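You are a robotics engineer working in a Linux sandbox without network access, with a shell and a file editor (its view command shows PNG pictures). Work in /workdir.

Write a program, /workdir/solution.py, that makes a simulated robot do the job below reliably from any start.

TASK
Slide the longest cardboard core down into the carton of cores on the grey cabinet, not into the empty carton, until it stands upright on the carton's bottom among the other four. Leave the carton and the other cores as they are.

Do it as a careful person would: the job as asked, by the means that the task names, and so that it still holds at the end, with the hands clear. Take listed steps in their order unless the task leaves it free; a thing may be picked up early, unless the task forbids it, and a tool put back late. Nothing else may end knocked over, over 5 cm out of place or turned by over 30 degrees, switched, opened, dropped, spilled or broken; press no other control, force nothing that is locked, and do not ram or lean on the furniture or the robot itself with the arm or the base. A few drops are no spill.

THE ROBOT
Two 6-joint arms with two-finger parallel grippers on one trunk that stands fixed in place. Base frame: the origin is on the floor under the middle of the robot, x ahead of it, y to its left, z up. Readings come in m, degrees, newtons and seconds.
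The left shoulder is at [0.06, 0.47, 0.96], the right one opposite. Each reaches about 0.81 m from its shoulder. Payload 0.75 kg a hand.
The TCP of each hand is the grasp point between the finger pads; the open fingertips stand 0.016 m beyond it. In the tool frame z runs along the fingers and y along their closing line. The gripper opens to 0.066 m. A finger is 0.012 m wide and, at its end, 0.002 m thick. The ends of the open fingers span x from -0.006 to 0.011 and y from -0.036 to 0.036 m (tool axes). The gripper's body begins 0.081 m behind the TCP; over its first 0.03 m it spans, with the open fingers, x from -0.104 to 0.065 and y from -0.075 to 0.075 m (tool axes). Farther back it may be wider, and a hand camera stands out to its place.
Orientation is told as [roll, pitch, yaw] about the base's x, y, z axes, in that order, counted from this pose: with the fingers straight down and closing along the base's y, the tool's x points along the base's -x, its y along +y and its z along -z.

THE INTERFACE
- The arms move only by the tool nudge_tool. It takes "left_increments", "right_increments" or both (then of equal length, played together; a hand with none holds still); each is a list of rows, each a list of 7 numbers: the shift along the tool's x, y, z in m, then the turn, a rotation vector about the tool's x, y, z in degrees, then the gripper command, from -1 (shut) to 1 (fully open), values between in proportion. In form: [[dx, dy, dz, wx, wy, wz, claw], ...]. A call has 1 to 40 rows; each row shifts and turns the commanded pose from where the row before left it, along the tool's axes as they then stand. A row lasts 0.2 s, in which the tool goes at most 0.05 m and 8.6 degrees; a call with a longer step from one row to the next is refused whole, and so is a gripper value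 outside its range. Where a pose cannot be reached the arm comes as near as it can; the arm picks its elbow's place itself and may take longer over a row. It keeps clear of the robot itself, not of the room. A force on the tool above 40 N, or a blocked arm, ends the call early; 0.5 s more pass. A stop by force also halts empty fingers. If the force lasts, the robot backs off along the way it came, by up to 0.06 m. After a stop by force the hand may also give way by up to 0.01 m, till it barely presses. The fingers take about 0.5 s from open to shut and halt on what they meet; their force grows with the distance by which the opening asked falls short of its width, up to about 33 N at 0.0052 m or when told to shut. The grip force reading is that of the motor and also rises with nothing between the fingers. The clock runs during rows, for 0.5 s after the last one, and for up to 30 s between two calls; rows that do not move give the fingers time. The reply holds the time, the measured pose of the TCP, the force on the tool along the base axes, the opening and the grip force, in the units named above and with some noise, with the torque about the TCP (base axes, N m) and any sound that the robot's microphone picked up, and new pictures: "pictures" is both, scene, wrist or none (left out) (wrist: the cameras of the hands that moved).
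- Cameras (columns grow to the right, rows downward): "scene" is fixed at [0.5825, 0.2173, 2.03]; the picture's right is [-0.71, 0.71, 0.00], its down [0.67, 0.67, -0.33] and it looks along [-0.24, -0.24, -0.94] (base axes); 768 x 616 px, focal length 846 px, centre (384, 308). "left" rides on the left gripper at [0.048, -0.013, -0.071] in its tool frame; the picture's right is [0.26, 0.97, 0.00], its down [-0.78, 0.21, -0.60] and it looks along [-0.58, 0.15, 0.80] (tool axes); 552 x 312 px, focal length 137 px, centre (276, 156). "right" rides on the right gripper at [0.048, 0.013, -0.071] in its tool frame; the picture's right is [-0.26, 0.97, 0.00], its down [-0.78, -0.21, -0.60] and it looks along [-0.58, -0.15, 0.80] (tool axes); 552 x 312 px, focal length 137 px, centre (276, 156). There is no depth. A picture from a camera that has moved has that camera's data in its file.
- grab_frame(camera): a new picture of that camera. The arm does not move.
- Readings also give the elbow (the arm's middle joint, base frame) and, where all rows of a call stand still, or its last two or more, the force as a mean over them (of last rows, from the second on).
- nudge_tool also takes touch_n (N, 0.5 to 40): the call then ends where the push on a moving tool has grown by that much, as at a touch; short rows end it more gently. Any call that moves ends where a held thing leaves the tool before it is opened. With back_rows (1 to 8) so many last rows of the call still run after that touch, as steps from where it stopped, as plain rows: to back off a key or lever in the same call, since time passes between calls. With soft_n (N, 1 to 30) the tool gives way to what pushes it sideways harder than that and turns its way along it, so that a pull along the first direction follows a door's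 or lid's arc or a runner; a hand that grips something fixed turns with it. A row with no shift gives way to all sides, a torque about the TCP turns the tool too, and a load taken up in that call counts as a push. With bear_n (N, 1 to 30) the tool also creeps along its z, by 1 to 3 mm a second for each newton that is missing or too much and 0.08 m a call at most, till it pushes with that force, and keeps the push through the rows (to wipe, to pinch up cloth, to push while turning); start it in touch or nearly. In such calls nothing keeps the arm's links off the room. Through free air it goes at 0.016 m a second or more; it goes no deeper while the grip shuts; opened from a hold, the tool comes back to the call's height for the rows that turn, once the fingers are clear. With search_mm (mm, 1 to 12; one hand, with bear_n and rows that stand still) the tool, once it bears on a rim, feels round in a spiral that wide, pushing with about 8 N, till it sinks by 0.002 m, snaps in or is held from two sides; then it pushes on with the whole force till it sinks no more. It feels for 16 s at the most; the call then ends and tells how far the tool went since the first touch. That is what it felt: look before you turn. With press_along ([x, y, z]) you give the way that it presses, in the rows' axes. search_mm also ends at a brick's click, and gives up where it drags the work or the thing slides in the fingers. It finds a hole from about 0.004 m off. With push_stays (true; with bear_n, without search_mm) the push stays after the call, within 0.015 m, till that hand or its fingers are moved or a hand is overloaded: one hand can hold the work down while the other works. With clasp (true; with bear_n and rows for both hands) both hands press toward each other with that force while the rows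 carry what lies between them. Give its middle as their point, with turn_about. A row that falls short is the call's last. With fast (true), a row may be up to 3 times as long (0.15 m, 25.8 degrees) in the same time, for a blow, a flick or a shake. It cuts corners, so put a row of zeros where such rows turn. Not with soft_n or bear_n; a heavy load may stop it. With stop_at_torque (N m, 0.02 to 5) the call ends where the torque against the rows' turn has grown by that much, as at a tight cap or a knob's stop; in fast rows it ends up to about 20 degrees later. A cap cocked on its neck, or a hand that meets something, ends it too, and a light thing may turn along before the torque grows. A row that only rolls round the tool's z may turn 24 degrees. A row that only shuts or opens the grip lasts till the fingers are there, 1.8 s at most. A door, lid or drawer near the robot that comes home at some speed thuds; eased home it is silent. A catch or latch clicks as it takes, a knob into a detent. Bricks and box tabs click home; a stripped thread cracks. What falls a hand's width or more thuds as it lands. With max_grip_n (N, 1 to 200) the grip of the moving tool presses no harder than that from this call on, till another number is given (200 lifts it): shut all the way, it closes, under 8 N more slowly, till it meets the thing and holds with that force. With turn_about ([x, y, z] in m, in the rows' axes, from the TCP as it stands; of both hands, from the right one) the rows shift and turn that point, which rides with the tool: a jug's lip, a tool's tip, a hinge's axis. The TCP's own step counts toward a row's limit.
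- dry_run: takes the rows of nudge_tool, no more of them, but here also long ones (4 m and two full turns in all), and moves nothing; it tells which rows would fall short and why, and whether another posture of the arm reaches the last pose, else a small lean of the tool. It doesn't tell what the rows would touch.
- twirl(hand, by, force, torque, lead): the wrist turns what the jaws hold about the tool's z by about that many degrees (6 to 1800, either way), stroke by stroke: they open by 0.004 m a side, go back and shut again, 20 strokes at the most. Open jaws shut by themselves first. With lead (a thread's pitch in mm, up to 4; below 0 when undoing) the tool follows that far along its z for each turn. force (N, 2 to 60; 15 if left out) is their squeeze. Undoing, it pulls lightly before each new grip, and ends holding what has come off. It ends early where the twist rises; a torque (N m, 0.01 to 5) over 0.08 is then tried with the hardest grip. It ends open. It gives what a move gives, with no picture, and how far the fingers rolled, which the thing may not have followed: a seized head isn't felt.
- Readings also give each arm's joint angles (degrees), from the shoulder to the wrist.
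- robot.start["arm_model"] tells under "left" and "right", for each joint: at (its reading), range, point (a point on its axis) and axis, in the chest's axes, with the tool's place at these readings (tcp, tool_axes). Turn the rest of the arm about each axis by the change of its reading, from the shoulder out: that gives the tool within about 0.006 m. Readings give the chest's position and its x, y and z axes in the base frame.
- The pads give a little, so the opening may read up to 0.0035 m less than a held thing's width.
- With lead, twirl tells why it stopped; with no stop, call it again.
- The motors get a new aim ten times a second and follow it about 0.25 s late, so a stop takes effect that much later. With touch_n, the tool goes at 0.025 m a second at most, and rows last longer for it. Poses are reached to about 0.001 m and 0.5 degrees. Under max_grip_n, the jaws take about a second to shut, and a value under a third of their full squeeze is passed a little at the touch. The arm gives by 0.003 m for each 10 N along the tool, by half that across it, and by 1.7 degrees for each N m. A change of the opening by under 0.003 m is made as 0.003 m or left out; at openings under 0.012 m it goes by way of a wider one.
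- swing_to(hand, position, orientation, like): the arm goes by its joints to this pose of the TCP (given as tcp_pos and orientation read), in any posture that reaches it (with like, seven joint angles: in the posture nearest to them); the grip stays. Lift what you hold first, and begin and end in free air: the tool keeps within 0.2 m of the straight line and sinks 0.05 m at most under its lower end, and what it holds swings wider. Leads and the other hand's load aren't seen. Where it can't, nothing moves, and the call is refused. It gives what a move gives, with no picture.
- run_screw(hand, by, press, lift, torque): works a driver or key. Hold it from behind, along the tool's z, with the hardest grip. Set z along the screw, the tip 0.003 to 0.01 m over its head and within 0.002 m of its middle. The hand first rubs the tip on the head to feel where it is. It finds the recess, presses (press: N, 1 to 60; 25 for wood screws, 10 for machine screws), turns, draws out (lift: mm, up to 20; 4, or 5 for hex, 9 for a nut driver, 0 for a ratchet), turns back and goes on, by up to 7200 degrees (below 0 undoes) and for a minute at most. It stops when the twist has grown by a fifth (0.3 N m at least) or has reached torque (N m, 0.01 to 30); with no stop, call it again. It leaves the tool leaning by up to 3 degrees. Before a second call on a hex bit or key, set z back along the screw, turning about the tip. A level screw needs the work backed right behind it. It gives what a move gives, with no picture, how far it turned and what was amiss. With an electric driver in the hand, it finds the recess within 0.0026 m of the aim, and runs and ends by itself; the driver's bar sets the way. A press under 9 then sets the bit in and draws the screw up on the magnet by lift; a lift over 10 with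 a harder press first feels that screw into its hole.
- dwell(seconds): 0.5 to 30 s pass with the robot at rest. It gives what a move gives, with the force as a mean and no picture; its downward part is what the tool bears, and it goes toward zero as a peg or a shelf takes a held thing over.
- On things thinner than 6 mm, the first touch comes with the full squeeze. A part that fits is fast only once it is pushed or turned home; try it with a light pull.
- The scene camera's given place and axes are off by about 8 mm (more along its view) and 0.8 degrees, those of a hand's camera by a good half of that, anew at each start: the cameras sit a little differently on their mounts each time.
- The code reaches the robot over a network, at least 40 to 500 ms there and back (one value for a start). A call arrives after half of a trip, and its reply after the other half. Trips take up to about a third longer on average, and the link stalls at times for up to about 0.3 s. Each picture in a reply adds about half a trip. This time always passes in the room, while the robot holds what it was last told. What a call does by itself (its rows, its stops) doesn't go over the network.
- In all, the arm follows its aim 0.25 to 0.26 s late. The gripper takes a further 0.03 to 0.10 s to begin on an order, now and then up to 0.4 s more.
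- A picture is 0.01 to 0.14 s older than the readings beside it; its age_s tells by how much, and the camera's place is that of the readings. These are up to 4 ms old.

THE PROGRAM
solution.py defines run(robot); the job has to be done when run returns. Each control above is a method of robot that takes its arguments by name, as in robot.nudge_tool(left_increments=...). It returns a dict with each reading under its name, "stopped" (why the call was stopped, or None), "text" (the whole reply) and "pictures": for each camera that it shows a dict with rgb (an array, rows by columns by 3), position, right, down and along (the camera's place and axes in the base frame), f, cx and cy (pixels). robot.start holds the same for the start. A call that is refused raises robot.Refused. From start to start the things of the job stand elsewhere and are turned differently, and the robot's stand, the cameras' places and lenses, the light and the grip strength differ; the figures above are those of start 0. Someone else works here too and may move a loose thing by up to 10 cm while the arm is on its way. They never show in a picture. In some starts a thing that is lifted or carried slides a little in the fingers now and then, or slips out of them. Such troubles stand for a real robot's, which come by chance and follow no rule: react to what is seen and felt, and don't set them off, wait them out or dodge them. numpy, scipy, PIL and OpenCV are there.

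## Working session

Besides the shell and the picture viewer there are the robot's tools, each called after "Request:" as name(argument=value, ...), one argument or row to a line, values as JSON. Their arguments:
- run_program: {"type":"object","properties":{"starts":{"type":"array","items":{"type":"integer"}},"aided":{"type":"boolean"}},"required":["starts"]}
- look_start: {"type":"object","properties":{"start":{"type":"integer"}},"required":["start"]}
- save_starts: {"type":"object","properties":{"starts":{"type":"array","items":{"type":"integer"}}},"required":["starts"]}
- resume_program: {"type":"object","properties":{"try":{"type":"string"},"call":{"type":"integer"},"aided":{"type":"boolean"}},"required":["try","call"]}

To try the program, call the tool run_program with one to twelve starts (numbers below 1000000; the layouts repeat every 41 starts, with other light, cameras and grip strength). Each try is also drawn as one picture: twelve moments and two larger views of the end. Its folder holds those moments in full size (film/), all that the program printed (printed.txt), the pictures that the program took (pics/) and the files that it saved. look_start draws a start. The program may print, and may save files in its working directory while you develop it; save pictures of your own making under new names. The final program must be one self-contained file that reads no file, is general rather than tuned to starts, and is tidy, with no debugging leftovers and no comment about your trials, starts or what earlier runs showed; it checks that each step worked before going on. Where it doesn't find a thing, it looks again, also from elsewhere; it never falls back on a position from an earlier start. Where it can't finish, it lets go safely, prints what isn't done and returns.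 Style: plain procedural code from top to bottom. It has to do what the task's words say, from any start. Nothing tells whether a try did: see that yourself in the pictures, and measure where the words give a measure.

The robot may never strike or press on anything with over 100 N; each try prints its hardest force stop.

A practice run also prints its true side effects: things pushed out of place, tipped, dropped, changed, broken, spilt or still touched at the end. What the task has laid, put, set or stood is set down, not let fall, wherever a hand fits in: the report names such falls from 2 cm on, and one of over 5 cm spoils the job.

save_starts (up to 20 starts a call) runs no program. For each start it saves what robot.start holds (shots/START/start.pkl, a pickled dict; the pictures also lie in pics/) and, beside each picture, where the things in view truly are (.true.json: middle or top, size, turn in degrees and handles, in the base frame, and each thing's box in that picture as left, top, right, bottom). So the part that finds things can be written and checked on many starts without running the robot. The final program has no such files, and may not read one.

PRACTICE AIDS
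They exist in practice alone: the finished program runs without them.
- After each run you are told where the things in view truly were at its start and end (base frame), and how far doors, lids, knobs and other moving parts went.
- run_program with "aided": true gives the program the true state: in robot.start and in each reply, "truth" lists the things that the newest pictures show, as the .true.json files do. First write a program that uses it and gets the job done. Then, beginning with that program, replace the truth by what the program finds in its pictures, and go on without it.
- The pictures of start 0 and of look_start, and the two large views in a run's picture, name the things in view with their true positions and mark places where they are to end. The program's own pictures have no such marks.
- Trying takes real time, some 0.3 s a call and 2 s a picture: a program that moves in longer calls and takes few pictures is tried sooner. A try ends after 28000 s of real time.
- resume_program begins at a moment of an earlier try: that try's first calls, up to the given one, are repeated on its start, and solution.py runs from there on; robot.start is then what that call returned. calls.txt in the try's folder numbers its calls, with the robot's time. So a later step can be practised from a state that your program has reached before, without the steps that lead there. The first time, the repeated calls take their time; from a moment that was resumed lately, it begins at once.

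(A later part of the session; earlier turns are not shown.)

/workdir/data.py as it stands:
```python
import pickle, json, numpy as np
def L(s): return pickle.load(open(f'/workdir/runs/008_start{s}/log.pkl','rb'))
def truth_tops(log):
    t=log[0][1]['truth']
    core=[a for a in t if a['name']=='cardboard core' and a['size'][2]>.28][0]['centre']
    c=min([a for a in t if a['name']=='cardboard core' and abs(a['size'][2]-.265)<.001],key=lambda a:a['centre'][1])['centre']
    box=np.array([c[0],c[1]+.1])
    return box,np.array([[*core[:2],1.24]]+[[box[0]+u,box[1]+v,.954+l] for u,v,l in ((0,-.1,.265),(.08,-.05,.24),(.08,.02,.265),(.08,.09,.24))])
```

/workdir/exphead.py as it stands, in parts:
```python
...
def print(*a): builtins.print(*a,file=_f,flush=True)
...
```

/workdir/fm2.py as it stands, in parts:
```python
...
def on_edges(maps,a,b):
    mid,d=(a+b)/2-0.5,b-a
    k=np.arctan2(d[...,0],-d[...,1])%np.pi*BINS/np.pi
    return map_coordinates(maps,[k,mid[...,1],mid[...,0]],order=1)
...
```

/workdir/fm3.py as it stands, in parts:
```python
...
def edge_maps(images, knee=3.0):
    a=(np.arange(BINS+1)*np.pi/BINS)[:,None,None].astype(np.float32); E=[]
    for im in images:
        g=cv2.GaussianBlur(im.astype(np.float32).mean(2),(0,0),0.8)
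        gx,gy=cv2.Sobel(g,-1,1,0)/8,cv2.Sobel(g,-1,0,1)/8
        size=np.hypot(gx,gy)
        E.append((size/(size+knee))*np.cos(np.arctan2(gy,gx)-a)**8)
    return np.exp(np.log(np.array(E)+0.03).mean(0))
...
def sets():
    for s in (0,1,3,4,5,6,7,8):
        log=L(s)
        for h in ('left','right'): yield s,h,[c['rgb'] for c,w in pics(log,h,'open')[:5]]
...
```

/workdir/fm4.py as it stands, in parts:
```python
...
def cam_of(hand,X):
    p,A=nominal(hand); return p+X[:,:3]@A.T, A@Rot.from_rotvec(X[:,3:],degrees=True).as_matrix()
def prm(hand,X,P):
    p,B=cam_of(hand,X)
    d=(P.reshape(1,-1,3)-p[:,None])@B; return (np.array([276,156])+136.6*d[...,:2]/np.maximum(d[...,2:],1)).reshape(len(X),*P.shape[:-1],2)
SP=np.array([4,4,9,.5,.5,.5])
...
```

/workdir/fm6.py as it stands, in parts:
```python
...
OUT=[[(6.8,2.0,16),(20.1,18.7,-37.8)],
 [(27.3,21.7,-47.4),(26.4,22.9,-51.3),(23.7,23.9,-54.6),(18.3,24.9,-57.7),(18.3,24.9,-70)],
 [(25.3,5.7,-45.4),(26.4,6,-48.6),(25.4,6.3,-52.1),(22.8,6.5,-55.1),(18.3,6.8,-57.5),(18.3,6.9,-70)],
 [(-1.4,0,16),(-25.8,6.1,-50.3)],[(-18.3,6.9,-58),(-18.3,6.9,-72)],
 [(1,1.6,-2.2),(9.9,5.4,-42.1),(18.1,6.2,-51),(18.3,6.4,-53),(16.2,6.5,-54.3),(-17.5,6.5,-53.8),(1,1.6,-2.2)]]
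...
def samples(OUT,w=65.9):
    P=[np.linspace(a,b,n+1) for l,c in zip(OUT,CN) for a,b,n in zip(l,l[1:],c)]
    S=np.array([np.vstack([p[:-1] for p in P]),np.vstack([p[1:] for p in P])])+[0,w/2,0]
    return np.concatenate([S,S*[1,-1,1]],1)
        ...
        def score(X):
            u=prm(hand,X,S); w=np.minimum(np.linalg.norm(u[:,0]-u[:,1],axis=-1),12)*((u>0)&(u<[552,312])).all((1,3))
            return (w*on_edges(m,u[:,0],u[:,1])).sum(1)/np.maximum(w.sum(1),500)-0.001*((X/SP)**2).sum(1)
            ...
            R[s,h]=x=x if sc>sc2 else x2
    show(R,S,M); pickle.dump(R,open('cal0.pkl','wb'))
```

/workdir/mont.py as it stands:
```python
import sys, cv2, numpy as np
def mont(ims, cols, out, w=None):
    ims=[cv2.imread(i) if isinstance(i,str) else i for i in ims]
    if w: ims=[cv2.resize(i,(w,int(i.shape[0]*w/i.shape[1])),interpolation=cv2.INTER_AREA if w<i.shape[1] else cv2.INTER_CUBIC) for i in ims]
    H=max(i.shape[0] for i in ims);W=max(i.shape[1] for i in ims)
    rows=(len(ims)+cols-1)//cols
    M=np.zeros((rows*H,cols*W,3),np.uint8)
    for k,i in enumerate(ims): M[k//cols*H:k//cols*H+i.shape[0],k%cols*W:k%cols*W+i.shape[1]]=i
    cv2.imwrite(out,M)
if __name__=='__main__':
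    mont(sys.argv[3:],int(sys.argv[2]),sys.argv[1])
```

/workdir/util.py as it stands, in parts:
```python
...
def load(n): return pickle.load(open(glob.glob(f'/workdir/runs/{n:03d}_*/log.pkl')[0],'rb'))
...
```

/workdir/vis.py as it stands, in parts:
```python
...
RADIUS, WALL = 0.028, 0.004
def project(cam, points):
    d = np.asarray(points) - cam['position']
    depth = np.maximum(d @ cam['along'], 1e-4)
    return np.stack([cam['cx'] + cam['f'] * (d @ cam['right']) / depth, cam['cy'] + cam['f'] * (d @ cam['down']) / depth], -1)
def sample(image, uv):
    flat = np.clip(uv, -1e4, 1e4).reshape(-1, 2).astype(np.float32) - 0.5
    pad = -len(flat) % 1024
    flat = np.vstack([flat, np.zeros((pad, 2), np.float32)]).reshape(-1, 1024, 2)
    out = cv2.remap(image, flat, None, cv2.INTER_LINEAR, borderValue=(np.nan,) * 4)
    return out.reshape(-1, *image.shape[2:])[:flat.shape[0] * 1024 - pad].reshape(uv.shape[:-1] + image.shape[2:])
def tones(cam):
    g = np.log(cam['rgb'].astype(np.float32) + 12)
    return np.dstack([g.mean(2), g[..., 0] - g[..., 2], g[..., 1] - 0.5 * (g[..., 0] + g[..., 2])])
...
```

View /workdir/viz/a.png

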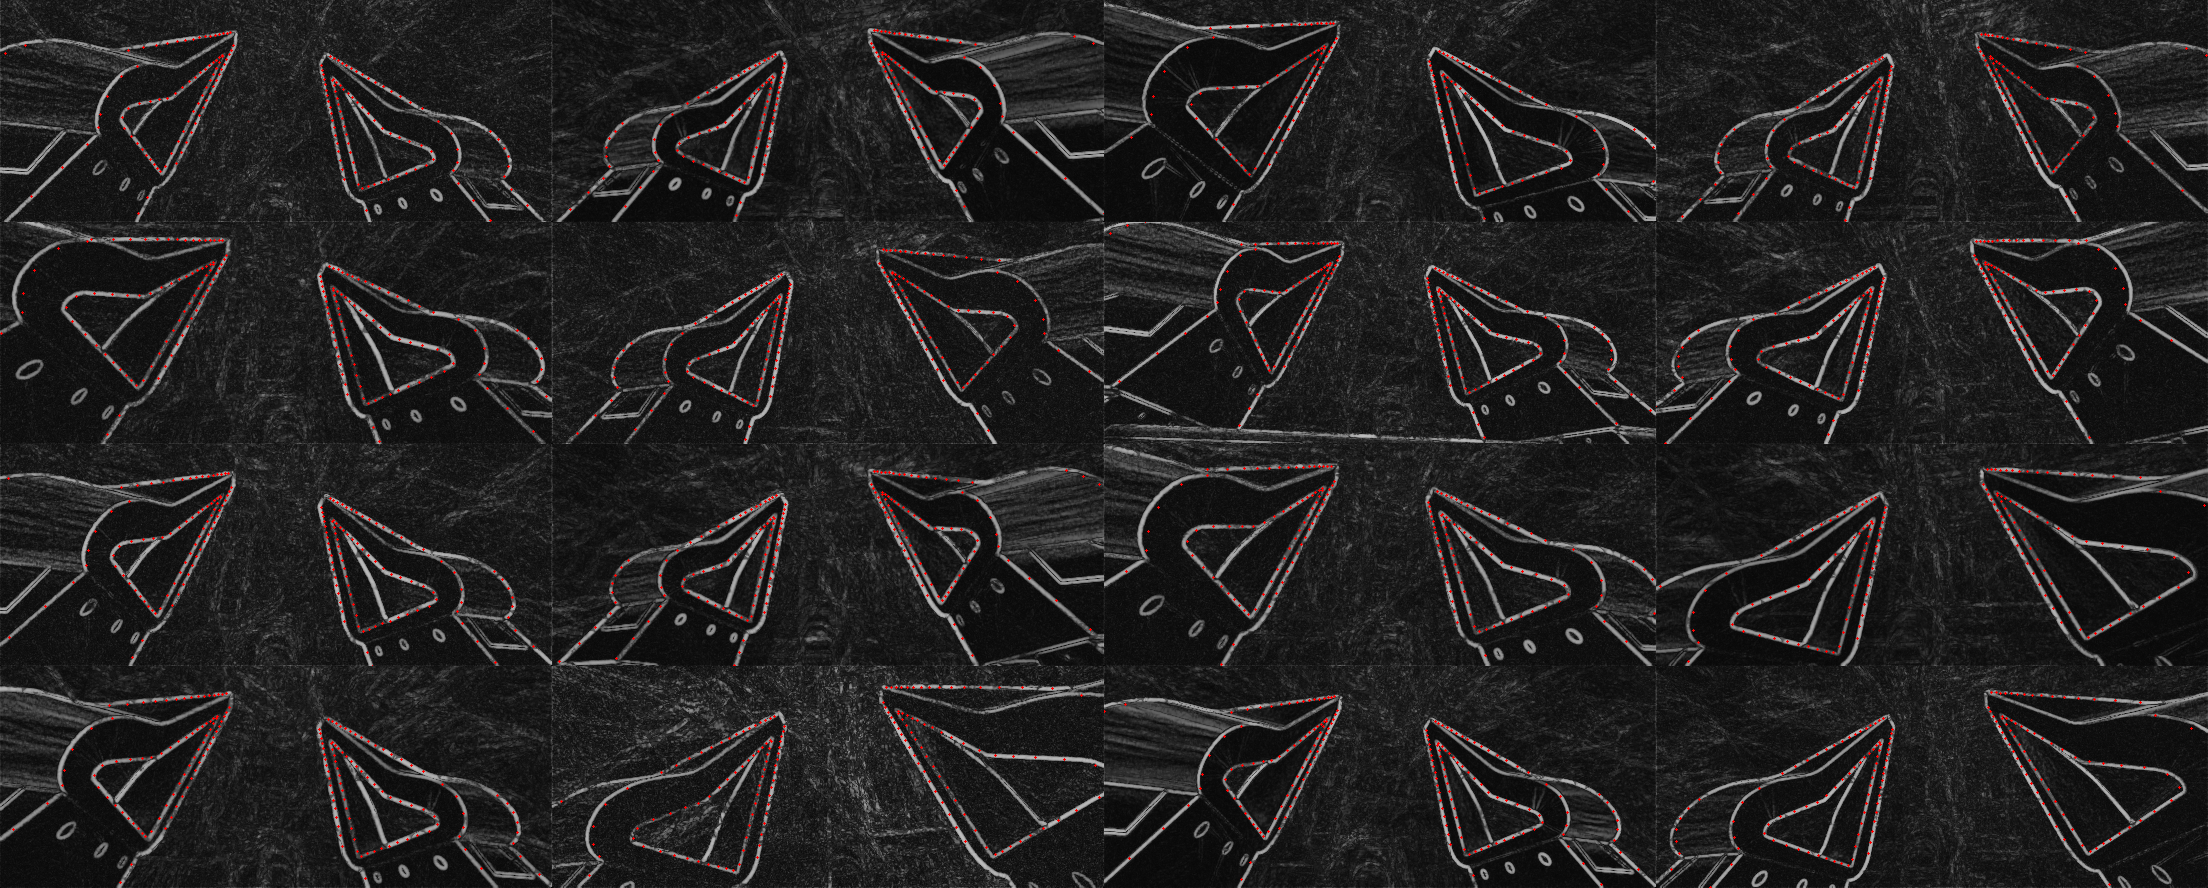

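```bash
cd /workdir && cat > fm7.py <<'E'
from fm6 import *
R=pickle.load(open('cal0.pkl','rb')); M={(s,h):edge_maps(cs,8.0) for s,h,cs in sets()}
keys=list(R); V0=np.vstack(OUT); sizes=np.cumsum([len(l) for l in OUT])[:-1]
def unpack(v): return np.split(v[:V0.size].reshape(-1,3),sizes), v[V0.size:].reshape(-1,6)
v=np.r_[V0.ravel(),np.concatenate([R[k] for k in keys])]
for it in range(3):
    O,X=unpack(v); S=samples(O); obs=[]
    for k,x in zip(keys,X):
        u=prm(k[1],x[None],S)[0]; d=u[1]-u[0]; ln=np.linalg.norm(d,axis=1); n=np.c_[d[:,1],-d[:,0]]/ln[:,None]
        t=np.arange(-2.5,2.51,.1); e=on_edges(M[k],u[0][:,None]+t[:,None]*n[:,None],u[1][:,None]+t[:,None]*n[:,None])
        w=np.maximum(e-.6*e.max(1,keepdims=True),0)+1e-9; off=(w*t).sum(1)/w.sum(1)
        ok=(e.max(1)>.2)&(np.abs(off)<1.8)&((u>2)&(u<[550,310])).all((0,2))
        obs.append((ok,n,u.mean(0)+off[:,None]*n,np.sqrt(np.minimum(ln,8)/8)))
    def res(v):
        O,X=unpack(v); S=samples(O); out=[]
        for k,x,(ok,n,q,w) in zip(keys,X,obs): out.append((((prm(k[1],x[None],S)[0].mean(0)-q)*n).sum(1)*w)[ok]/.4)
        return np.r_[np.concatenate(out),(v[:V0.size]-V0.ravel())/.5,(X/SP).ravel(),X[:,3:].mean(0)*20]
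    f=least_squares(res,v,loss='soft_l1',max_nfev=8); v=f.x; print(it,np.abs(res(v)).mean()*.4)
O,X=unpack(v)
print([[tuple(p) for p in o.round(1).tolist()] for o in O])
for k,x in zip(keys,X): print(k,x)
pickle.dump(({k:x for k,x in zip(keys,X)},O),open('cal1.pkl','wb'))
E
python fm7.py
```

```text
0 0.1776585936379576
1 0.19081172796371434
2 0.19290766747400367
[[(7.1, 1.6, 15.9), (18.7, 23.6, -37.7)], [(26.9, 23.2, -47.0), (25.8, 25.2, -51.1), (23.3, 24.4, -55.3), (18.3, 25.2, -57.4), (18.3, 25.0, -70.0)], [(25.5, 5.3, -45.4), (26.7, 6.3, -48.4), (25.6, 6.5, -52.1), (23.0, 6.9, -55.2), (18.1, 7.0, -57.3), (18.1, 7.0, -70.0)], [(-1.6, -0.9, 16.0), (-25.1, 5.4, -50.5)], [(-18.3, 6.5, -58.0), (-18.4, 6.4, -72.0)], [(1.9, 1.1, -2.1), (9.7, 5.0, -41.9), (18.3, 6.6, -51.1), (18.4, 6.3, -53.7), (16.0, 6.7, -53.8), (-17.0, 5.9, -54.1), (1.3, 0.9, -2.3)]]
(0, 'left') [-0.9 -2.   0.9 -0.2 -0.2 -0.2]
(0, 'right') [ 0.4 -0.2 -0.2 -0.1 -0.2  0. ]
(1, 'left') [-2.1  2.4  7.  -0.  -0.  -0.7]
(1, 'right') [-2.1 -1.8 -0.4  0.2 -0.1 -0.2]
(3, 'left') [ 0.8  6.   6.9 -0.1  0.4  0.5]
(3, 'right') [-4.2  1.4  1.6  0.1 -0.5  0. ]
(4, 'left') [-3.   6.2  0.3  0.2  0.2 -0.5]
(4, 'right') [1.4 6.2 3.7 0.1 0.4 0.4]
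(5, 'left') [-0.6 -0.2  2.1 -0.2  0.2 -0.1]
(5, 'right') [-0.2  1.6 -1.1 -0.4 -0.   0.3]
(6, 'left') [-1.2  4.1  6.9  0.1 -0.   0.6]
(6, 'right') [-2.3  0.5 10.8 -0.   0.5  0. ]
(7, 'left') [ 0.8  0.5  3.6  0.1  0.1 -0.5]
(7, 'right') [-3.1  2.6 11.6  0.1 -0.1  0.4]
(8, 'left') [-1.4 -0.7  1.5 -0.  -0.1 -0.2]
(8, 'right') [-4.7  0.6  8.1  0.  -0.3 -0.1]
```

```bash
cd /workdir
cat > cyl.py <<'E'
from vis import *
from data import *
from fm4 import cam_of
from mont import mont
np.set_printoptions(precision=1,suppress=True,linewidth=200)
DOWN=np.diag([-1.,1,-1])
CAL=pickle.load(open('cal1.pkl','rb'))[0]
def unit(v): return v/np.linalg.norm(v,axis=-1,keepdims=True)
def search(score,centre,spread,count=3000,rounds=30,keep=60):
    rng=np.random.default_rng(0)
    tries=centre+np.asarray(spread)*rng.standard_normal((count,len(centre))); values=score(tries)
    for _ in range(rounds):
        best=np.argsort(-values)[:keep]; tries,values=tries[best],values[best]
        a,b,c=tries[rng.integers(keep,size=(3,2*keep))]
        fresh=a+rng.uniform(0.1,0.9,(2*keep,1))*(b-c)
        tries,values=np.vstack([tries,fresh]),np.r_[values,score(fresh)]
    return tries[values.argmax()],values.max()
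def tool_cam(s,h,c):
    p,B=cam_of(h,CAL[s,h][None]); return dict(c,position=p[0]/1000,right=B[0,:,0],down=B[0,:,1],along=B[0,:,2])
def core_outline(cam,X):
    top=X[:,None,:3]; axis=unit(np.c_[np.ones(len(X)),X[:,3:]])[:,None]
    off=cam['position']-top; off=off-axis*(off*axis).sum(-1,keepdims=True)
    near=unit(off); across=np.cross(axis,near)
    half=np.arccos(np.minimum(RADIUS/np.linalg.norm(off,axis=-1,keepdims=True),0.95))
    turn=half*np.r_[-np.ones(16),np.linspace(-1,1,13),np.ones(16)][:,None]
    drop=np.r_[np.linspace(0.128,0.008,16),np.zeros(13),np.linspace(0.008,0.128,16)][:,None]
    return project(cam,top+axis*drop+RADIUS*(near*np.cos(turn)+across*np.sin(turn)))
def core_score(cam,tone,X,gap):
    u=core_outline(cam,X); mid,d=(u[:,1:]+u[:,:-1])/2,unit(np.diff(u,axis=1))
    n=np.stack([d[...,1],-d[...,0]],-1)*SIGN
    inner,outer=sample(tone,mid-gap*n),sample(tone,mid+gap*n)
    warm=np.clip((inner[...,1]-0.08)/0.15,0,1)
    step=np.abs(inner[...,0]-outer[...,0])+2*np.maximum(inner[...,1]-outer[...,1],0)
    value=warm*step/(step+0.5); seen=np.isfinite(value)
    return np.nansum(value,1)/np.maximum(seen.sum(1),28)
SIGN=1
def fit_core(cam,centre,spread):
    tone=tones(cam); tone[...,1]-=np.median(tone[...,1])
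    prior=lambda X:0.002*(((X-centre)/spread)**2).sum(1)
    x,v=search(lambda X:core_score(cam,cv2.GaussianBlur(tone,(0,0),2),X,4)-prior(X),centre,spread,4000,12)
    x,v=search(lambda X:core_score(cam,tone,X,1.2)-prior(X),x,np.array([.002,.002,.004,.015,.015]),500,40)
    return x,v
if __name__=='__main__':
  import time
  ims=[]
  for s in (0,1,3,4,5,6,7,8):
    log=L(s); core=truth_tops(log)[1][0]
    for t,r in log[22:]:
        h=t.split()[-1]; k=t.split()[0]
        if h not in r.get('pictures',{}) or k not in('pre','near','in','shut','leg0','leg1','leg2','leg3','leg5','open') or (k=='pre' and 'scene' in r['pictures']): continue
        R=Rot.from_euler('xyz',r[h+'_orientation'],degrees=True).as_matrix()@DOWN; p=np.array(r[h+'_tcp_pos'])
        cam=tool_cam(s,h,r['pictures'][h])
        g=R.T@(core-p) if k in('pre','near','in') else np.array([-.038,0,-.003])
        t0=time.time(); x,v=fit_core(cam,np.r_[g,0,0],np.array([.012,.012,.012,.06,.06]))
        tr=[a for a in r['truth'] if a['name']=='cardboard core' and a['size'][2]>.28]
        mid=x[:3]+.145*unit(np.r_[1,x[3:]])
        print(s,t.ljust(11),'fit',x[:3]*1000,np.degrees(x[3:]),round(v,2),'| read',g*1000,'mid',mid*1000,(R.T@(np.array(tr[0]['centre'])-p)*1000,tr[0]['tilt']) if tr else '',round(time.time()-t0,1))
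        im=cam['rgb'][:,:,::-1].copy()
        for u in core_outline(cam,x[None])[0]: cv2.circle(im,(int(u[0]),int(u[1])),1,(0,0,255),-1)
        ims.append(im[::-1,::-1][40:,140:420])
  mont(ims,11,'viz/a.png',200)
E
python cyl.py
```

```text
0 near left   fit [-38.8 -15.9  82.1] [3.8 1.7] 0.21 | read [-40.4  -1.7  80.3] mid [105.8  -6.3  86.3] (array([104.6,  -3.2,  80.6]), 0) 0.1
0 near left   fit [-43.8  44.2  45.3] [4.3 2.9] 0.19 | read [-40.5   0.4  44.7] mid [100.6  55.1  52.6] (array([104.5,  -0.6,  45.1]), 0) 0.1
0 in left     fit [-25.8  13.5   8.9] [-0.2 -2.5] 0.08 | read [-39.4  -2.1  -4. ] mid [119.1  13.    2.4] (array([104.6,   1.9,   0.7]), 2) 0.1
0 shut left   fit [-9.4 -0.8  4.5] [ 3.4 -0.7] 0.16 | read [-38.   0.  -3.] mid [135.4   7.8   2.8] (array([105.5,   3.8,  -4.4]), 3) 0.1
0 leg0 left   fit [-25.9   3.8   3.1] [2.1 3. ] 0.14 | read [-38.   0.  -3.] mid [118.8   9.1  10.8] (array([105.4,   2.6,  -4.4]), 3) 0.1
0 leg1 left   fit [-31.8   1.9  -6.2] [-1.1  0.6] 0.14 | read [-38.   0.  -3.] mid [113.2  -1.   -4.7] (array([105.2,  -1.8,  -6.7]), 4) 0.1
0 leg2 left   fit [-28.2  -0.3  -6.1] [1.3 2.1] 0.18 | read [-38.   0.  -3.] mid [116.7   2.9  -0.8] (array([105.2,   1.1,  -6.7]), 14) 0.1
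0 leg3 left   fit [-3.1  0.4 -7.7] [1.6 5. ] 0.22 | read [-38.   0.  -3.] mid [141.2   4.5   5. ] (array([105.3,   3. ,  -6.6]), 6) 0.1
0 leg5 left   fit [-19.2  11.1   4.8] [-2.9 -0.9] 0.18 | read [-38.   0.  -3.] mid [125.6   3.8   2.4] (array([105.3,   2.5,  -6.7]), 4) 0.1
0 open left   fit [ 1.2 -5.   1.8] [-0.2 -2.5] 0.17 | read [-38.   0.  -3.] mid [146.1  -5.5  -4.5] (array([109.2,  -0.8,  -2. ]), 2) 0.1
1 near right  fit [-39.7 -49.1  59.9] [ 1.6 -0.1] 0.23 | read [-43.3  -0.   80.8] mid [105.2 -45.   59.6] (array([101.7,   1.4,  82.6]), 0) 0.1
1 near right  fit [-23.4   3.2  52.9] [1.6 0.3] 0.18 | read [-39.1   1.8  43.5] mid [121.5   7.2  53.7] (array([105.9,   3.2,  42.9]), 0) 0.1
1 in right    fit [-36.5 -60.4 -10.1] [-2.6  8.1] 0.21 | read [-40.1  -0.8  -3.6] mid [106.9 -67.   10.1] (array([104.9,   0.2,  -3.5]), 0) 0.1
1 shut right  fit [-29.4 -59.4 -17.3] [1.1 3.1] 0.23 | read [-38.   0.  -3.] mid [115.3 -56.7  -9.4] (array([105. ,  -0.1,  -3.8]), 1) 0.1
1 leg0 right  fit [-29.3 -46.7 -37.2] [2.1 2.1] 0.2 | read [-38.   0.  -3.] mid [115.5 -41.4 -31.8] (array([105.7,  -1.5,  -2.9]), 1) 0.1
1 leg1 right  fit [-5.4 -0.5 -3.5] [0.7 5.5] 0.2 | read [-38.   0.  -3.] mid [138.9   1.2  10.2] (array([104.9,  -0.3,  -1.9]), 3) 0.1
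1 leg2 right  fit [-13.7  -2.   -2.3] [ 4.2 -0.2] 0.17 | read [-38.   0.  -3.] mid [130.9   8.6  -2.8] (array([104.5,  -1.7,  -1.1]), 2) 0.1
1 leg3 right  fit [-31.6  -9.5  11.1] [-0.4 -2.8] 0.16 | read [-38.   0.  -3.] mid [113.2 -10.4   4. ] (array([104.7,  -1. ,  -0.7]), 2) 0.1
1 leg5 right  fit [  1.7 -59.4  11. ] [-2.3  2.9] 0.15 | read [-38.   0.  -3.] mid [146.4 -65.3  18.3] (array([100.2,  -3.8,   1.3]), 2) 0.1
1 open right  fit [ 15.4 -50.2   5. ] [-2.3  3.1] 0.18 | read [-38.   0.  -3.] mid [160.  -55.9  12.9] (array([108. ,  -1. ,   5.4]), 0) 0.1
3 near right  fit [-36.9 -40.1  77.5] [-2.4 -0.7] 0.24 | read [-41.2   2.2  79.1] mid [108.  -46.   75.7] (array([103.8,   2.4,  80.1]), 0) 0.1
3 near right  fit [-45.7   7.2  77.8] [-2.1  1.6] 0.15 | read [-39.1   1.4  45.1] mid [99.1  2.  81.8] (array([105.9,   1.6,  46.1]), 0) 0.1
3 in right    fit [-24.2   8.7   7.4] [-5.2  3.8] 0.12 | read [-39.4   2.2  -4.4] mid [119.9  -4.4  16.9] (array([104.6,  -1.4,  -2.3]), 2) 0.1
3 shut right  fit [-19.2 -51.4 -24.9] [-0.8  2.7] 0.22 | read [-38.   0.  -3.] mid [125.6 -53.3 -18.1] (array([103.6,  -5. ,  -5.1]), 3) 0.1
3 leg0 right  fit [-19.2 -52.3 -23.6] [-0.2  2.1] 0.21 | read [-38.   0.  -3.] mid [125.7 -52.7 -18.4] (array([102.9,  -3. ,  -4.3]), 3) 0.1
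3 leg1 right  fit [-40.4 -43.6 -38. ] [-1.8  4.4] 0.23 | read [-38.   0.  -3.] mid [104.1 -48.  -27. ] (array([104.4,  -1.6,  -6.3]), 3) 0.1
3 leg2 right  fit [-45.1 -45.  -36.4] [0.  1.8] 0.22 | read [-38.   0.  -3.] mid [ 99.8 -45.  -31.9] (array([107.7,  -3.9,  -4.7]), 3) 0.1
3 leg3 right  fit [-29.1  -0.6   7.8] [-3.  -5.4] 0.15 | read [-38.   0.  -3.] mid [115.1  -8.3  -5.9] (array([108.5,  -4.1,  -3.5]), 3) 0.1
3 leg5 right  fit [  7.8 -45.2  18.3] [-1.7 -0.2] 0.16 | read [-38.   0.  -3.] mid [152.8 -49.4  17.8] (array([105.6,  -7. ,  -0.9]), 3) 0.1
3 open right  fit [-22.6 -49.2 -12.9] [-0.9 -0.3] 0.21 | read [-38.   0.  -3.] mid [122.3 -51.5 -13.7] (array([107.2,  -2.7,  -1.2]), 2) 0.1
4 near left   fit [-36.8  -6.9  83.9] [-3.2 -1.3] 0.2 | read [-46.6   1.5  76.4] mid [107.9 -15.1  80.7] (array([98.4,  0.3, 78.8]), 0) 0.1
4 near left   fit [-37.7  -8.3  53. ] [-3.3 -2.4] 0.21 | read [-38.5  -0.3  45.8] mid [106.9 -16.7  46.9] (array([106.5,  -0.2,  46. ]), 0) 0.1
4 in left     fit [-16.4  -9.   -1.8] [-1.2 -2.4] 0.16 | read [-40.6   1.   -4.7] mid [128.4 -12.2  -8. ] (array([103.4,   2.9,  -2.1]), 1) 0.1
4 shut left   fit [-14.2   2.1  -4.4] [-4.6  2.3] 0.21 | read [-38.   0.  -3.] mid [130.2  -9.6   1.4] (array([103.9,   7.8,  -4.3]), 2) 0.1
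4 leg0 left   fit [-15.2   7.5   3.7] [-5.1  0.7] 0.2 | read [-38.   0.  -3.] mid [129.2  -5.4   5.4] (array([104.7,   6.6,  -5.3]), 2) 0.1
4 leg1 left   fit [-36.2  10.    4. ] [-3.7  3.4] 0.15 | read [-38.   0.  -3.] mid [108.2   0.6  12.5] (array([104.3,   5. ,  -4.2]), 2) 0.1
4 leg2 left   fit [-14.6   1.9  -5. ] [-3.2  4.1] 0.2 | read [-38.   0.  -3.] mid [129.8  -6.1   5.5] (array([103.3,   6.8,  -5.5]), 8) 0.1
4 leg3 left   fit [-13.6   5.2   0.4] [-6.1 -0.8] 0.21 | read [-38.   0.  -3.] mid [130.5 -10.1  -1.7] (array([103.4,   5.4,  -4.8]), 4) 0.1
4 leg5 left   fit [-15.8   1.9  -4.1] [-3.8  1.5] 0.19 | read [-38.   0.  -3.] mid [128.9  -7.7  -0.4] (array([102.7,   6.2,  -4.7]), 2) 0.1
4 open left   fit [ 5.5 20.  39.2] [-0.4  5.2] 0.21 | read [-38.   0.  -3.] mid [149.9  18.9  52.4] (array([111.4,   2.8,  -3.3]), 0) 0.1
5 near left   fit [-21.3 -45.2  82.1] [-0.8  0.4] 0.23 | read [-42.8   1.7  78.1] mid [123.7 -47.2  83.2] (array([102.2,   0.9,  78.8]), 0) 0.1
5 near left   fit [-28.8 -46.6  36.3] [-0.5 -4.1] 0.2 | read [-39.    1.3  44.7] mid [115.9 -47.9  26. ] (array([106. ,   0.6,  44.4]), 0) 0.1
5 in left     fit [ -5.4 -10.4  31.5] [-1.5  4.4] 0.11 | read [-40.4  -1.5  -3.5] mid [139.2 -14.1  42.7] (array([104.6,  -1.4,  -2.6]), 0) 0.1
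5 shut left   fit [-3.8 -2.2 -1.6] [-0.8 -2.6] 0.15 | read [-38.   0.  -3.] mid [141.1  -4.2  -8.1] (array([104. ,  -6.6,  -2.9]), 1) 0.1
5 leg0 left   fit [-21.8   5.4   9.7] [-1.7 -4. ] 0.1 | read [-38.   0.  -3.] mid [122.8   1.2  -0.4] (array([104.5,  -5.6,  -2.2]), 1) 0.1
5 leg1 left   fit [-19.5   4.6   8.2] [-2.2 -4.2] 0.14 | read [-38.   0.  -3.] mid [125.   -0.9  -2.3] (array([104.6,  -4.3,  -1.5]), 5) 0.1
5 leg2 left   fit [-24.    3.3   5.7] [-0.5 -1.1] 0.12 | read [-38.   0.  -3.] mid [120.9   2.    2.9] (array([104. ,  -5.9,  -1.2]), 16) 0.1
5 leg3 left   fit [-23.6  -6.   -3.2] [6.  1.2] 0.15 | read [-38.   0.  -3.] mid [120.6   9.2  -0.3] (array([104.6,  -6.9,  -1.6]), 3) 0.1
5 leg5 left   fit [-10.2   0.5   1.7] [0.6 0. ] 0.2 | read [-38.   0.  -3.] mid [134.8   2.    1.8] (array([104. ,  -6.8,  -1.6]), 1) 0.1
5 open left   fit [ 7.2 20.1 13.7] [-1.1  0.7] 0.15 | read [-38.   0.  -3.] mid [152.1  17.3  15.5] (array([105.2,  -3.3,   0.1]), 0) 0.1
6 near left   fit [-27.4   0.9  81.6] [-1.6 -0.5] 0.15 | read [-40.7  -1.2  78.8] mid [117.5  -3.1  80.3] (array([104.3,  -1.9,  79. ]), 0) 0.1
6 near left   fit [-4.6 -7.6 26.9] [-1.  -0.8] 0.15 | read [-39.6  -0.8  44.7] mid [140.4 -10.2  24.9] (array([105.4,  -2. ,  45.1]), 0) 0.1
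6 in left     fit [-21.1   3.6   1.6] [-3.5  1.5] 0.11 | read [-39.6  -1.2  -3.1] mid [123.5  -5.4   5.3] (array([105.4,  -2.2,  -2.8]), 0) 0.1
6 shut left   fit [-20.8   3.2   2.9] [-3.1  0.1] 0.14 | read [-38.   0.  -3.] mid [124.   -4.6   3.1] (array([105.7,  -3. ,  -3.4]), 0) 0.1
6 leg0 left   fit [-16.    2.1   1.3] [-4.8 -2.5] 0.14 | read [-38.   0.  -3.] mid [128.4 -10.   -4.9] (array([118.7,   0.9,  -0.7]), 2) 0.1
6 leg1 left   fit [-22.1   3.9   4.3] [-1.3  0.7] 0.12 | read [-38.   0.  -3.] mid [122.9   0.5   6.2] (array([118.1,   0.8,   0.2]), 3) 0.1
6 leg2 left   fit [-16.7   3.4   2.7] [-2.1  0.8] 0.16 | read [-38.   0.  -3.] mid [128.2  -2.    4.7] (array([118.7,  -0.1,   0.7]), 12) 0.1
6 leg3 left   fit [-20.6   3.3   3.9] [-1.6 -1. ] 0.13 | read [-38.   0.  -3.] mid [124.3  -0.7   1.3] (array([118.4,  -0.1,   0.1]), 5) 0.1
6 leg5 left   fit [-16.3   7.2   9.2] [0.4 2.3] 0.16 | read [-38.   0.  -3.] mid [128.6   8.3  14.9] (array([118.5,   0.4,  -1.6]), 3) 0.1
6 open left   fit [-7.5  8.  14.2] [-3.9 -5.6] 0.15 | read [-38.   0.  -3.] mid [136.4  -1.7   0.1] (array([119.8,   2.6,   3. ]), 1) 0.1
7 near left   fit [ -8.5 -48.2  48.4] [-1.8 -3. ] 0.13 | read [-41.5   0.4  78.1] mid [136.2 -52.8  40.8] (array([103.4,  -2. ,  79.4]), 0) 0.1
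7 near left   fit [-35.4 -49.4  36.4] [-1.9 -0.2] 0.14 | read [-40.6  -0.5  44. ] mid [109.5 -54.2  35.9] (array([104.4,  -2.7,  44.8]), 0) 0.1
7 in left     fit [-23.4 -47.1 -16.7] [-2.3  2.2] 0.12 | read [-37.9   0.9  -2.2] mid [121.4 -53.  -11.2] (array([107.1,  -1.3,  -2.5]), 0) 0.1
7 shut left   fit [-39.7   4.4   5.3] [-1.7 -1.3] 0.07 | read [-38.   0.  -3.] mid [105.2   0.1   2.1] (array([107.8,  -4.6,  -3.5]), 1) 0.1
7 leg0 left   fit [-40.5   3.5   3.3] [-0.8  0.3] 0.07 | read [-38.   0.  -3.] mid [104.5   1.4   4.2] (array([107. ,  -3.2,  -2.6]), 1) 0.1
7 leg1 left   fit [-28.1   2.8   2.5] [-1.6 -0.4] 0.08 | read [-38.   0.  -3.] mid [116.9  -1.1   1.4] (array([107.6,  -2.5,  -2.3]), 1) 0.1
7 leg2 left   fit [-28.4   2.7   2.4] [-1.3 -0.7] 0.09 | read [-38.   0.  -3.] mid [116.6  -0.7   0.7] (array([108.4,  -2.2,  -2.8]), 1) 0.1
7 leg3 left   fit [-26.4  -3.1   8.3] [ 4.6 -4.2] 0.1 | read [-38.   0.  -3.] mid [117.8   8.6  -2.4] (array([108.2,  -3.8,  -1.9]), 1) 0.1
7 leg5 left   fit [ 4.8 26.9 27.3] [0.6 3.2] 0.16 | read [-38.   0.  -3.] mid [149.6  28.5  35.5] (array([108.1,  -3.4,  -2.3]), 1) 0.1
7 open left   fit [-1.8  6.1 -0.6] [-1.7 -0.6] 0.13 | read [-38.   0.  -3.] mid [143.1   1.7  -2.1] (array([110.5,  -0.3,  -3.7]), 0) 0.1
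8 near left   fit [-33.6  68.3  83.7] [ 1.1 -3.5] 0.21 | read [-42.1   0.7  80.9] mid [111.1  71.1  75. ] (array([102.9,  -0.5,  81.2]), 0) 0.1
8 near left   fit [-33.4 -48.7  43.2] [ 1.5 -3.5] 0.18 | read [-38.9  -0.4  42.9] mid [111.2 -44.8  34.3] (array([106.1,  -1.7,  43.5]), 0) 0.1
8 in left     fit [-28.1 -49.8  -5.2] [2.2 0.1] 0.16 | read [-41.3   0.2  -2.9] mid [116.8 -44.3  -5. ] (array([103.7,  -1.3,  -1. ]), 0) 0.1
8 shut left   fit [-31.3   3.3   2.6] [-0.1 -4.2] 0.13 | read [-38.   0.  -3.] mid [113.3   2.9  -7.9] (array([103.9,  -4.4,  -2.1]), 2) 0.1
8 leg0 left   fit [-42.8   3.4   3. ] [3.7 1.1] 0.1 | read [-38.   0.  -3.] mid [101.9  12.9   5.7] (array([104.2,  -4.6,  -1.6]), 2) 0.1
8 leg1 left   fit [-30.7  -0.6  -2.2] [ 2.8 -0.1] 0.14 | read [-38.   0.  -3.] mid [114.1   6.4  -2.6] (array([106.4,  -6.1,  -1.3]), 1) 0.1
8 leg2 left   fit [-29.3   2.5  -1. ] [1.6 2.3] 0.16 | read [-38.   0.  -3.] mid [115.5   6.6   4.9] (array([107. ,  -8.9,  -1.2]), 8) 0.1
8 leg3 left   fit [-29.1   3.5   0.4] [-1.5 -1.8] 0.18 | read [-38.   0.  -3.] mid [115.7  -0.3  -4.2] (array([107. , -10.1,  -1.9]), 3) 0.1
8 leg5 left   fit [-17.4  11.6  10.6] [0.2 0.3] 0.18 | read [-38.   0.  -3.] mid [127.6  12.   11.3] (array([107.4,  -9.6,  -2.4]), 2) 0.1
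8 open left   fit [-7.  -4.6 -4.8] [3.8 2.5] 0.18 | read [-38.   0.  -3.] mid [137.5   5.    1.4] (array([110.1, -12. ,   1.6]), 0) 0.1
```

View /workdir/viz/a.png

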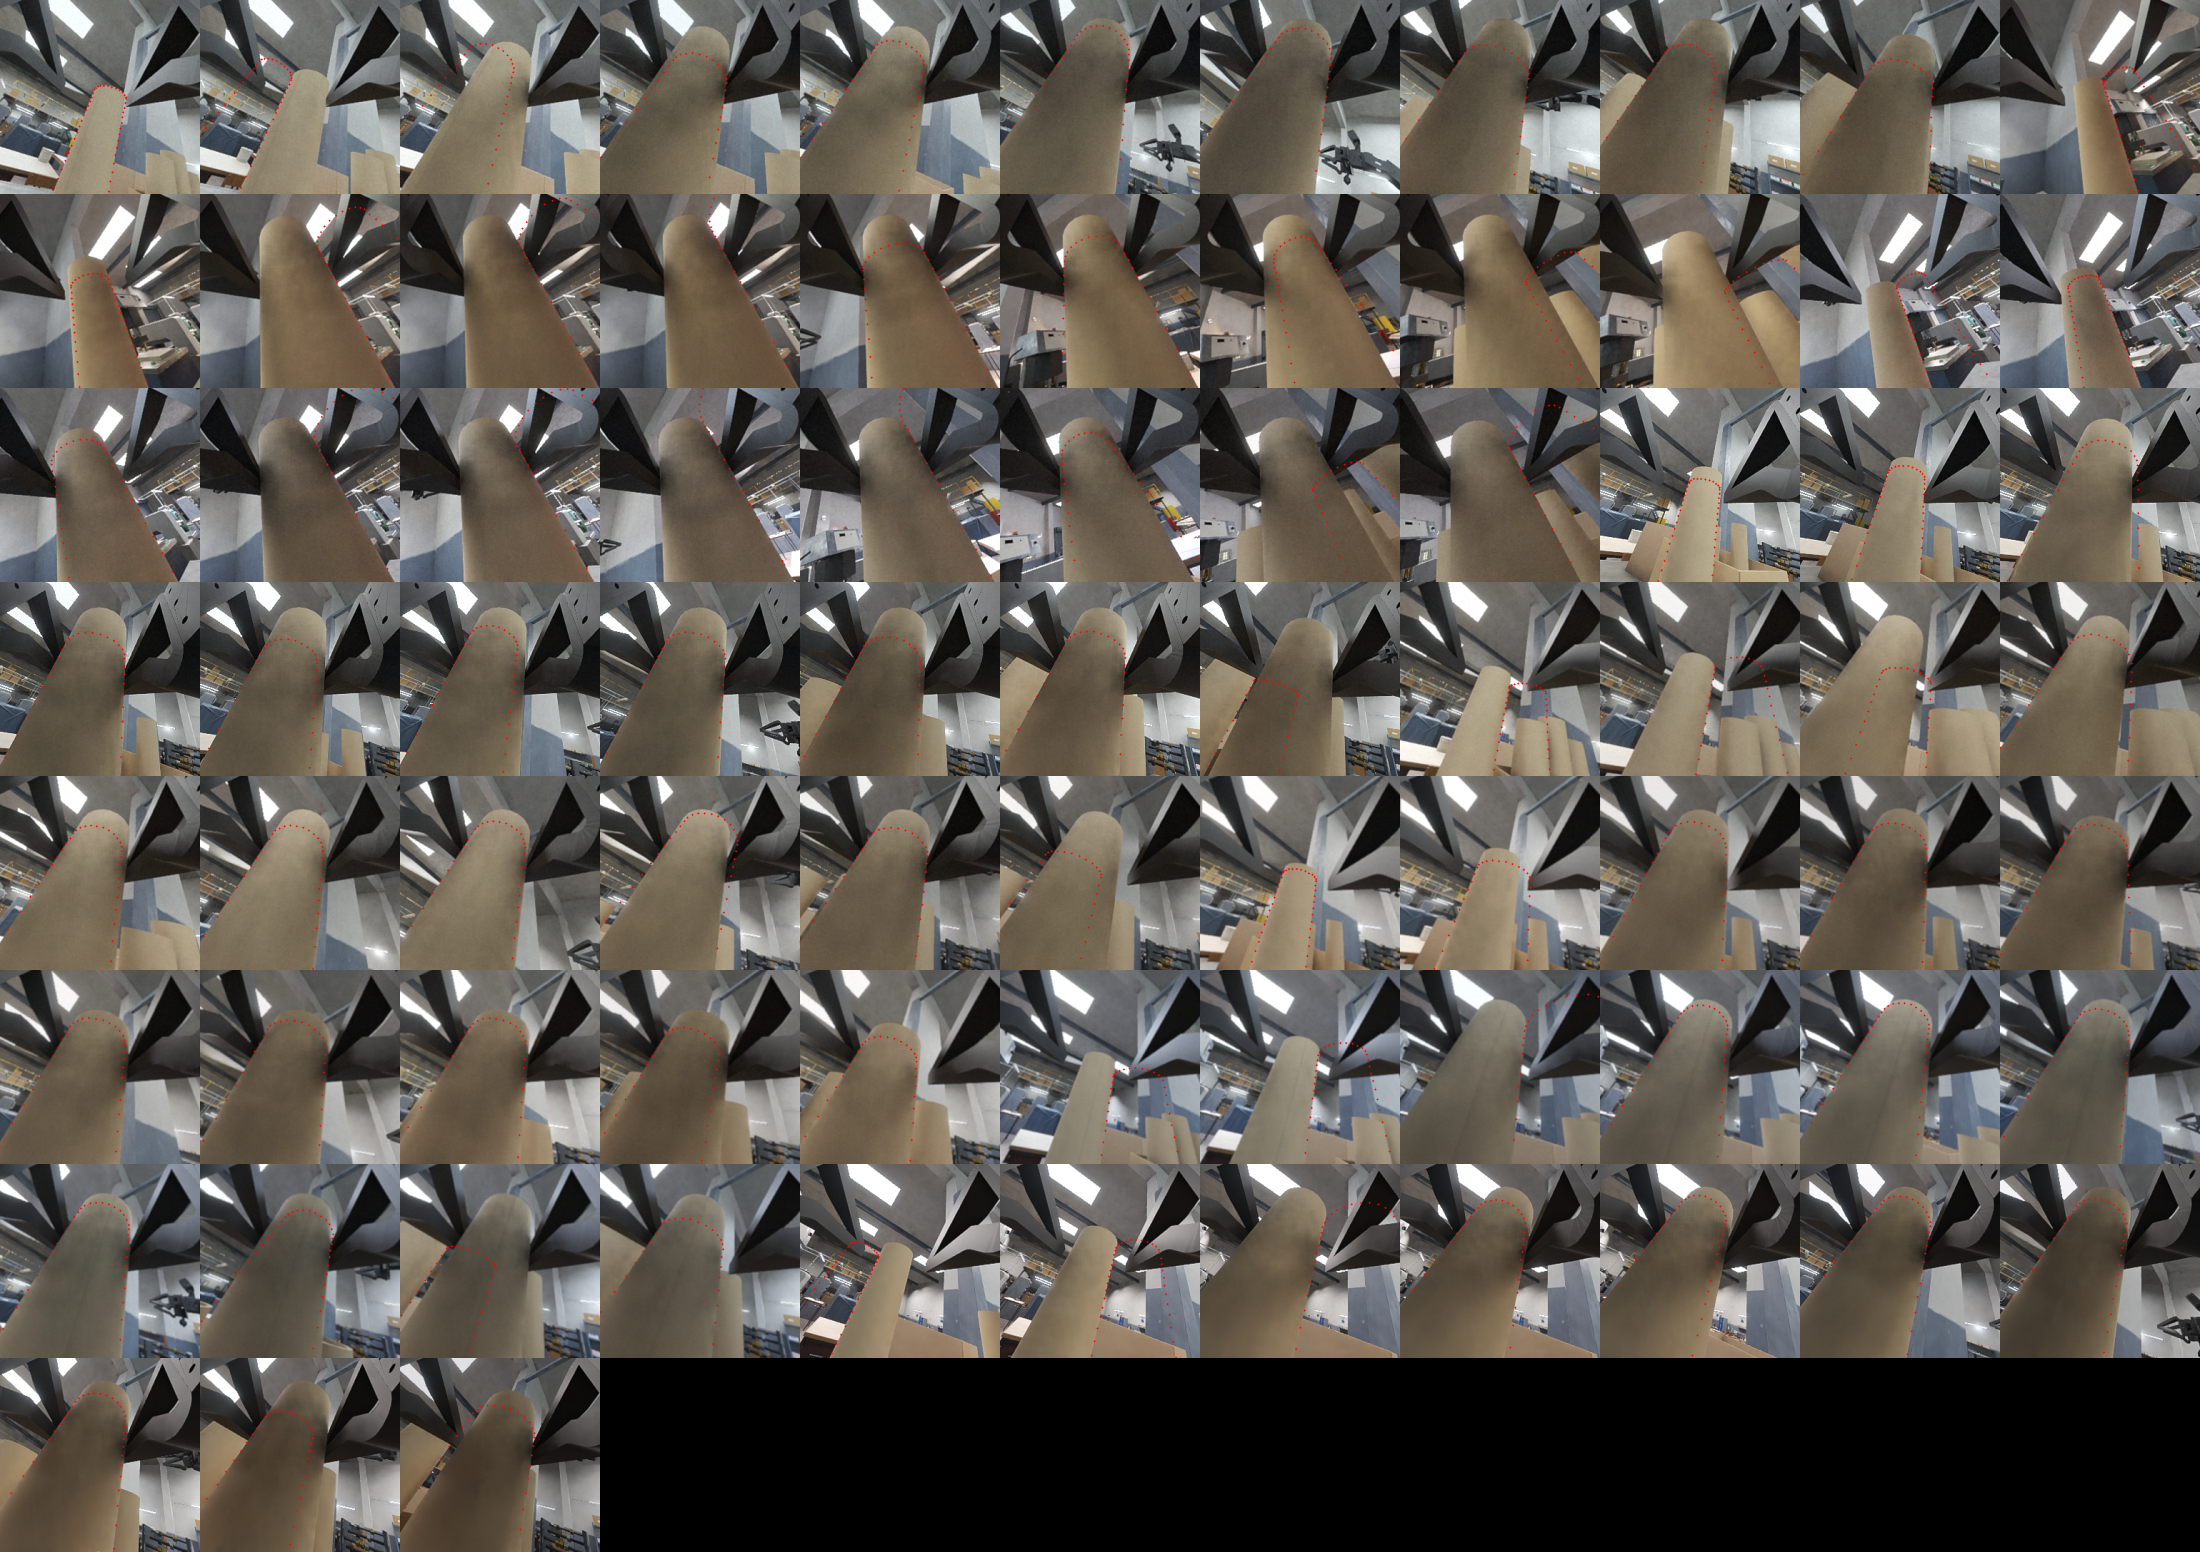

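```bash
cd /workdir && sed -i 's/^SIGN=1/SIGN=-1/' cyl.py && python - <<'E'
import re
s=open('/workdir/cyl.py').read()
s=s.replace("""print(s,t.ljust(11),'fit',x[:3]*1000,np.degrees(x[3:]),round(v,2),'| read',g*1000,'mid',mid*1000,(R.T@(np.array(tr[0]['centre'])-p)*1000,tr[0]['tilt']) if tr else '',round(time.time()-t0,1))""",
"""if k in('near','shut','leg0','leg2','leg5'): print(s,k,x[:3]*1000,np.degrees(x[3:]),round(v,2),'hid',(R.T@(np.array(tr[0]['centre'])-p)-mid)*1000)""")
open('/workdir/cyl.py','w').write(s)
E
python cyl.py
```

```text
0 near [-43.9 -14.3  89.3] [ 2.7 -2. ] 0.42 hid [ 3.8  4.4 -3.7]
0 near [-44.3 -12.1  53.3] [ 2.7 -2.3] 0.42 hid [ 4.   4.6 -2.5]
0 shut [-45.6   1.    0.2] [-0.  0.] 0.35 hid [ 6.1  2.8 -4.7]
0 leg0 [-45.4   0.9   0.1] [ 0. -0.] 0.36 hid [ 5.8  1.5 -4.5]
0 leg2 [-40.8   0.8  -8.4] [0.2 2.9] 0.34 hid [ 1.1 -0.2 -5.4]
0 leg5 [-44.8   1.5  -6.7] [-0.4  1.3] 0.24 hid [ 5.1  1.9 -3.4]
1 near [-54.9   0.5  86.9] [ 2.6 -1.2] 0.52 hid [11.8 -5.5 -1.3]
1 near [-47.1   2.9  46.7] [ 2.5 -0.6] 0.46 hid [ 8.2 -6.  -2.2]
1 shut [-15.8  -1.5  -2.4] [2.6 1. ] 0.41 hid [-24.   -5.3  -4. ]
1 leg0 [-16.6  -1.6  -2.7] [2.5 1.8] 0.42 hid [-22.5  -6.3  -4.7]
1 leg2 [-49.5  -3.1  -3.6] [2.6 1.7] 0.43 hid [ 9.2 -5.1 -1.8]
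1 leg5 [-13.9 -16.8  22. ] [ 3.5 -0.7] 0.22 hid [-30.6   4.1 -19. ]
3 near [-42.4  14.3  89.2] [-1.9 -1.8] 0.49 hid [ 1.3 -7.2 -4.7]
3 near [-39.4  12.9  52.5] [-1.6 -0.8] 0.46 hid [ 0.4 -7.2 -4.3]
3 shut [-45.2  -1.4   0.3] [ 0.7 -0.1] 0.34 hid [ 3.8 -5.5 -5.2]
3 leg0 [-45.1  -1.2   0.5] [ 0.6 -0.2] 0.33 hid [ 3.  -3.4 -4.4]
3 leg2 [-43.9  -1.7  -0.3] [1.1 0.4] 0.39 hid [ 6.7 -5.1 -5.3]
3 leg5 [-42.4  -0.9  -1.1] [0.3 1.2] 0.21 hid [ 3.1 -6.8 -2.7]
4 near [-58.6  -6.9  78.1] [-2.6  1.6] 0.43 hid [12.1 13.7 -3.3]
4 near [-49.5  -9.2  46.6] [-2.3  1.6] 0.44 hid [11.2 14.7 -4.6]
4 shut [-53.7   5.5  -4.5] [-4.7  1.2] 0.41 hid [13.2 14.2 -2.8]
4 leg0 [-54.1   5.4  -4.6] [-4.6  1.2] 0.4 hid [14.3 12.8 -3.8]
4 leg2 [-51.4   4.6  -5.4] [-4.  2.] 0.39 hid [10.1 12.2 -5.1]
4 leg5 [-8.4 -0.  -5.7] [-1.8  3.7] 0.19 hid [-33.5  10.9  -8.4]
5 near [-40.8  11.3  86.4] [-1.  -0.9] 0.38 hid [-2.  -7.8 -5.4]
5 near [-36.2   8.7  51. ] [-0.5 -0.8] 0.42 hid [-2.8 -6.9 -4.6]
5 shut [-43.6   0.8   5. ] [ 0.2 -1.7] 0.31 hid [ 2.6 -7.9 -3.6]
5 leg0 [-42.7   1.    4.6] [ 0.1 -1.5] 0.33 hid [ 2.3 -6.7 -3. ]
5 leg2 [-42.5   0.8   4.4] [ 0.3 -1.3] 0.33 hid [ 1.6 -7.5 -2.3]
5 leg5 [-42.8   1.    4.7] [ 0.  -1.7] 0.29 hid [ 1.9 -8.  -2. ]
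6 near [-41.6   3.1  86.9] [-3.   0.5] 0.35 hid [ 1.1  2.7 -9.1]
6 near [-40.2   2.7  51.7] [-1.9 -2.2] 0.33 hid [ 0.7  0.2 -1.1]
6 shut [-41.9   3.1   2.5] [-2.6 -0.8] 0.37 hid [ 2.7  0.5 -3.8]
6 leg0 [-29.6   1.7   1.8] [-0.9  0.2] 0.41 hid [ 3.3  1.5 -2.9]
6 leg2 [-31.    1.4   2.6] [-0.6 -0.4] 0.38 hid [ 4.7  0.  -0.8]
6 leg5 [-29.4   1.7   2.1] [-1.  -0.4] 0.29 hid [ 2.9  1.2 -2.8]
7 near [-42.7   6.3  81.1] [-1.7  0.7] 0.37 hid [ 1.2 -4.  -3.6]
7 near [-44.1   5.4  48.2] [-1.5  0.8] 0.38 hid [ 3.6 -4.4 -5.4]
7 shut [-39.6   1.1  -0. ] [-0.7  0.3] 0.23 hid [ 2.4 -4.  -4.1]
7 leg0 [-40.6   1.    0.4] [-0.6  0. ] 0.26 hid [ 2.7 -2.8 -3.1]
7 leg2 [-43.4   1.7   1.5] [-0.8 -0.5] 0.29 hid [ 6.8 -1.9 -3.1]
7 leg5 [-0.9  0.2  0.4] [0.5 0.6] 0.1 hid [-36.1  -4.9  -4.1]
8 near [-49.5   8.   83.1] [ 2.  -0.3] 0.49 hid [  7.4 -13.6  -1.2]
8 near [-44.7   6.4  42.9] [2.  0.6] 0.45 hid [  5.8 -13.1  -0.9]
8 shut [-47.5  -2.3  -2.8] [4.  0.7] 0.34 hid [  6.7 -12.2  -1.2]
8 leg0 [-49.7  -2.3  -2. ] [3.7 0.1] 0.35 hid [  9.2 -11.8   0.1]
8 leg2 [-46.9   0.5  -3. ] [0.5 0.6] 0.43 hid [  8.9 -10.8   0.3]
8 leg5 [-52.9   1.7   0.2] [-0.4 -1.7] 0.17 hid [ 15.3 -10.1   1.5]
```

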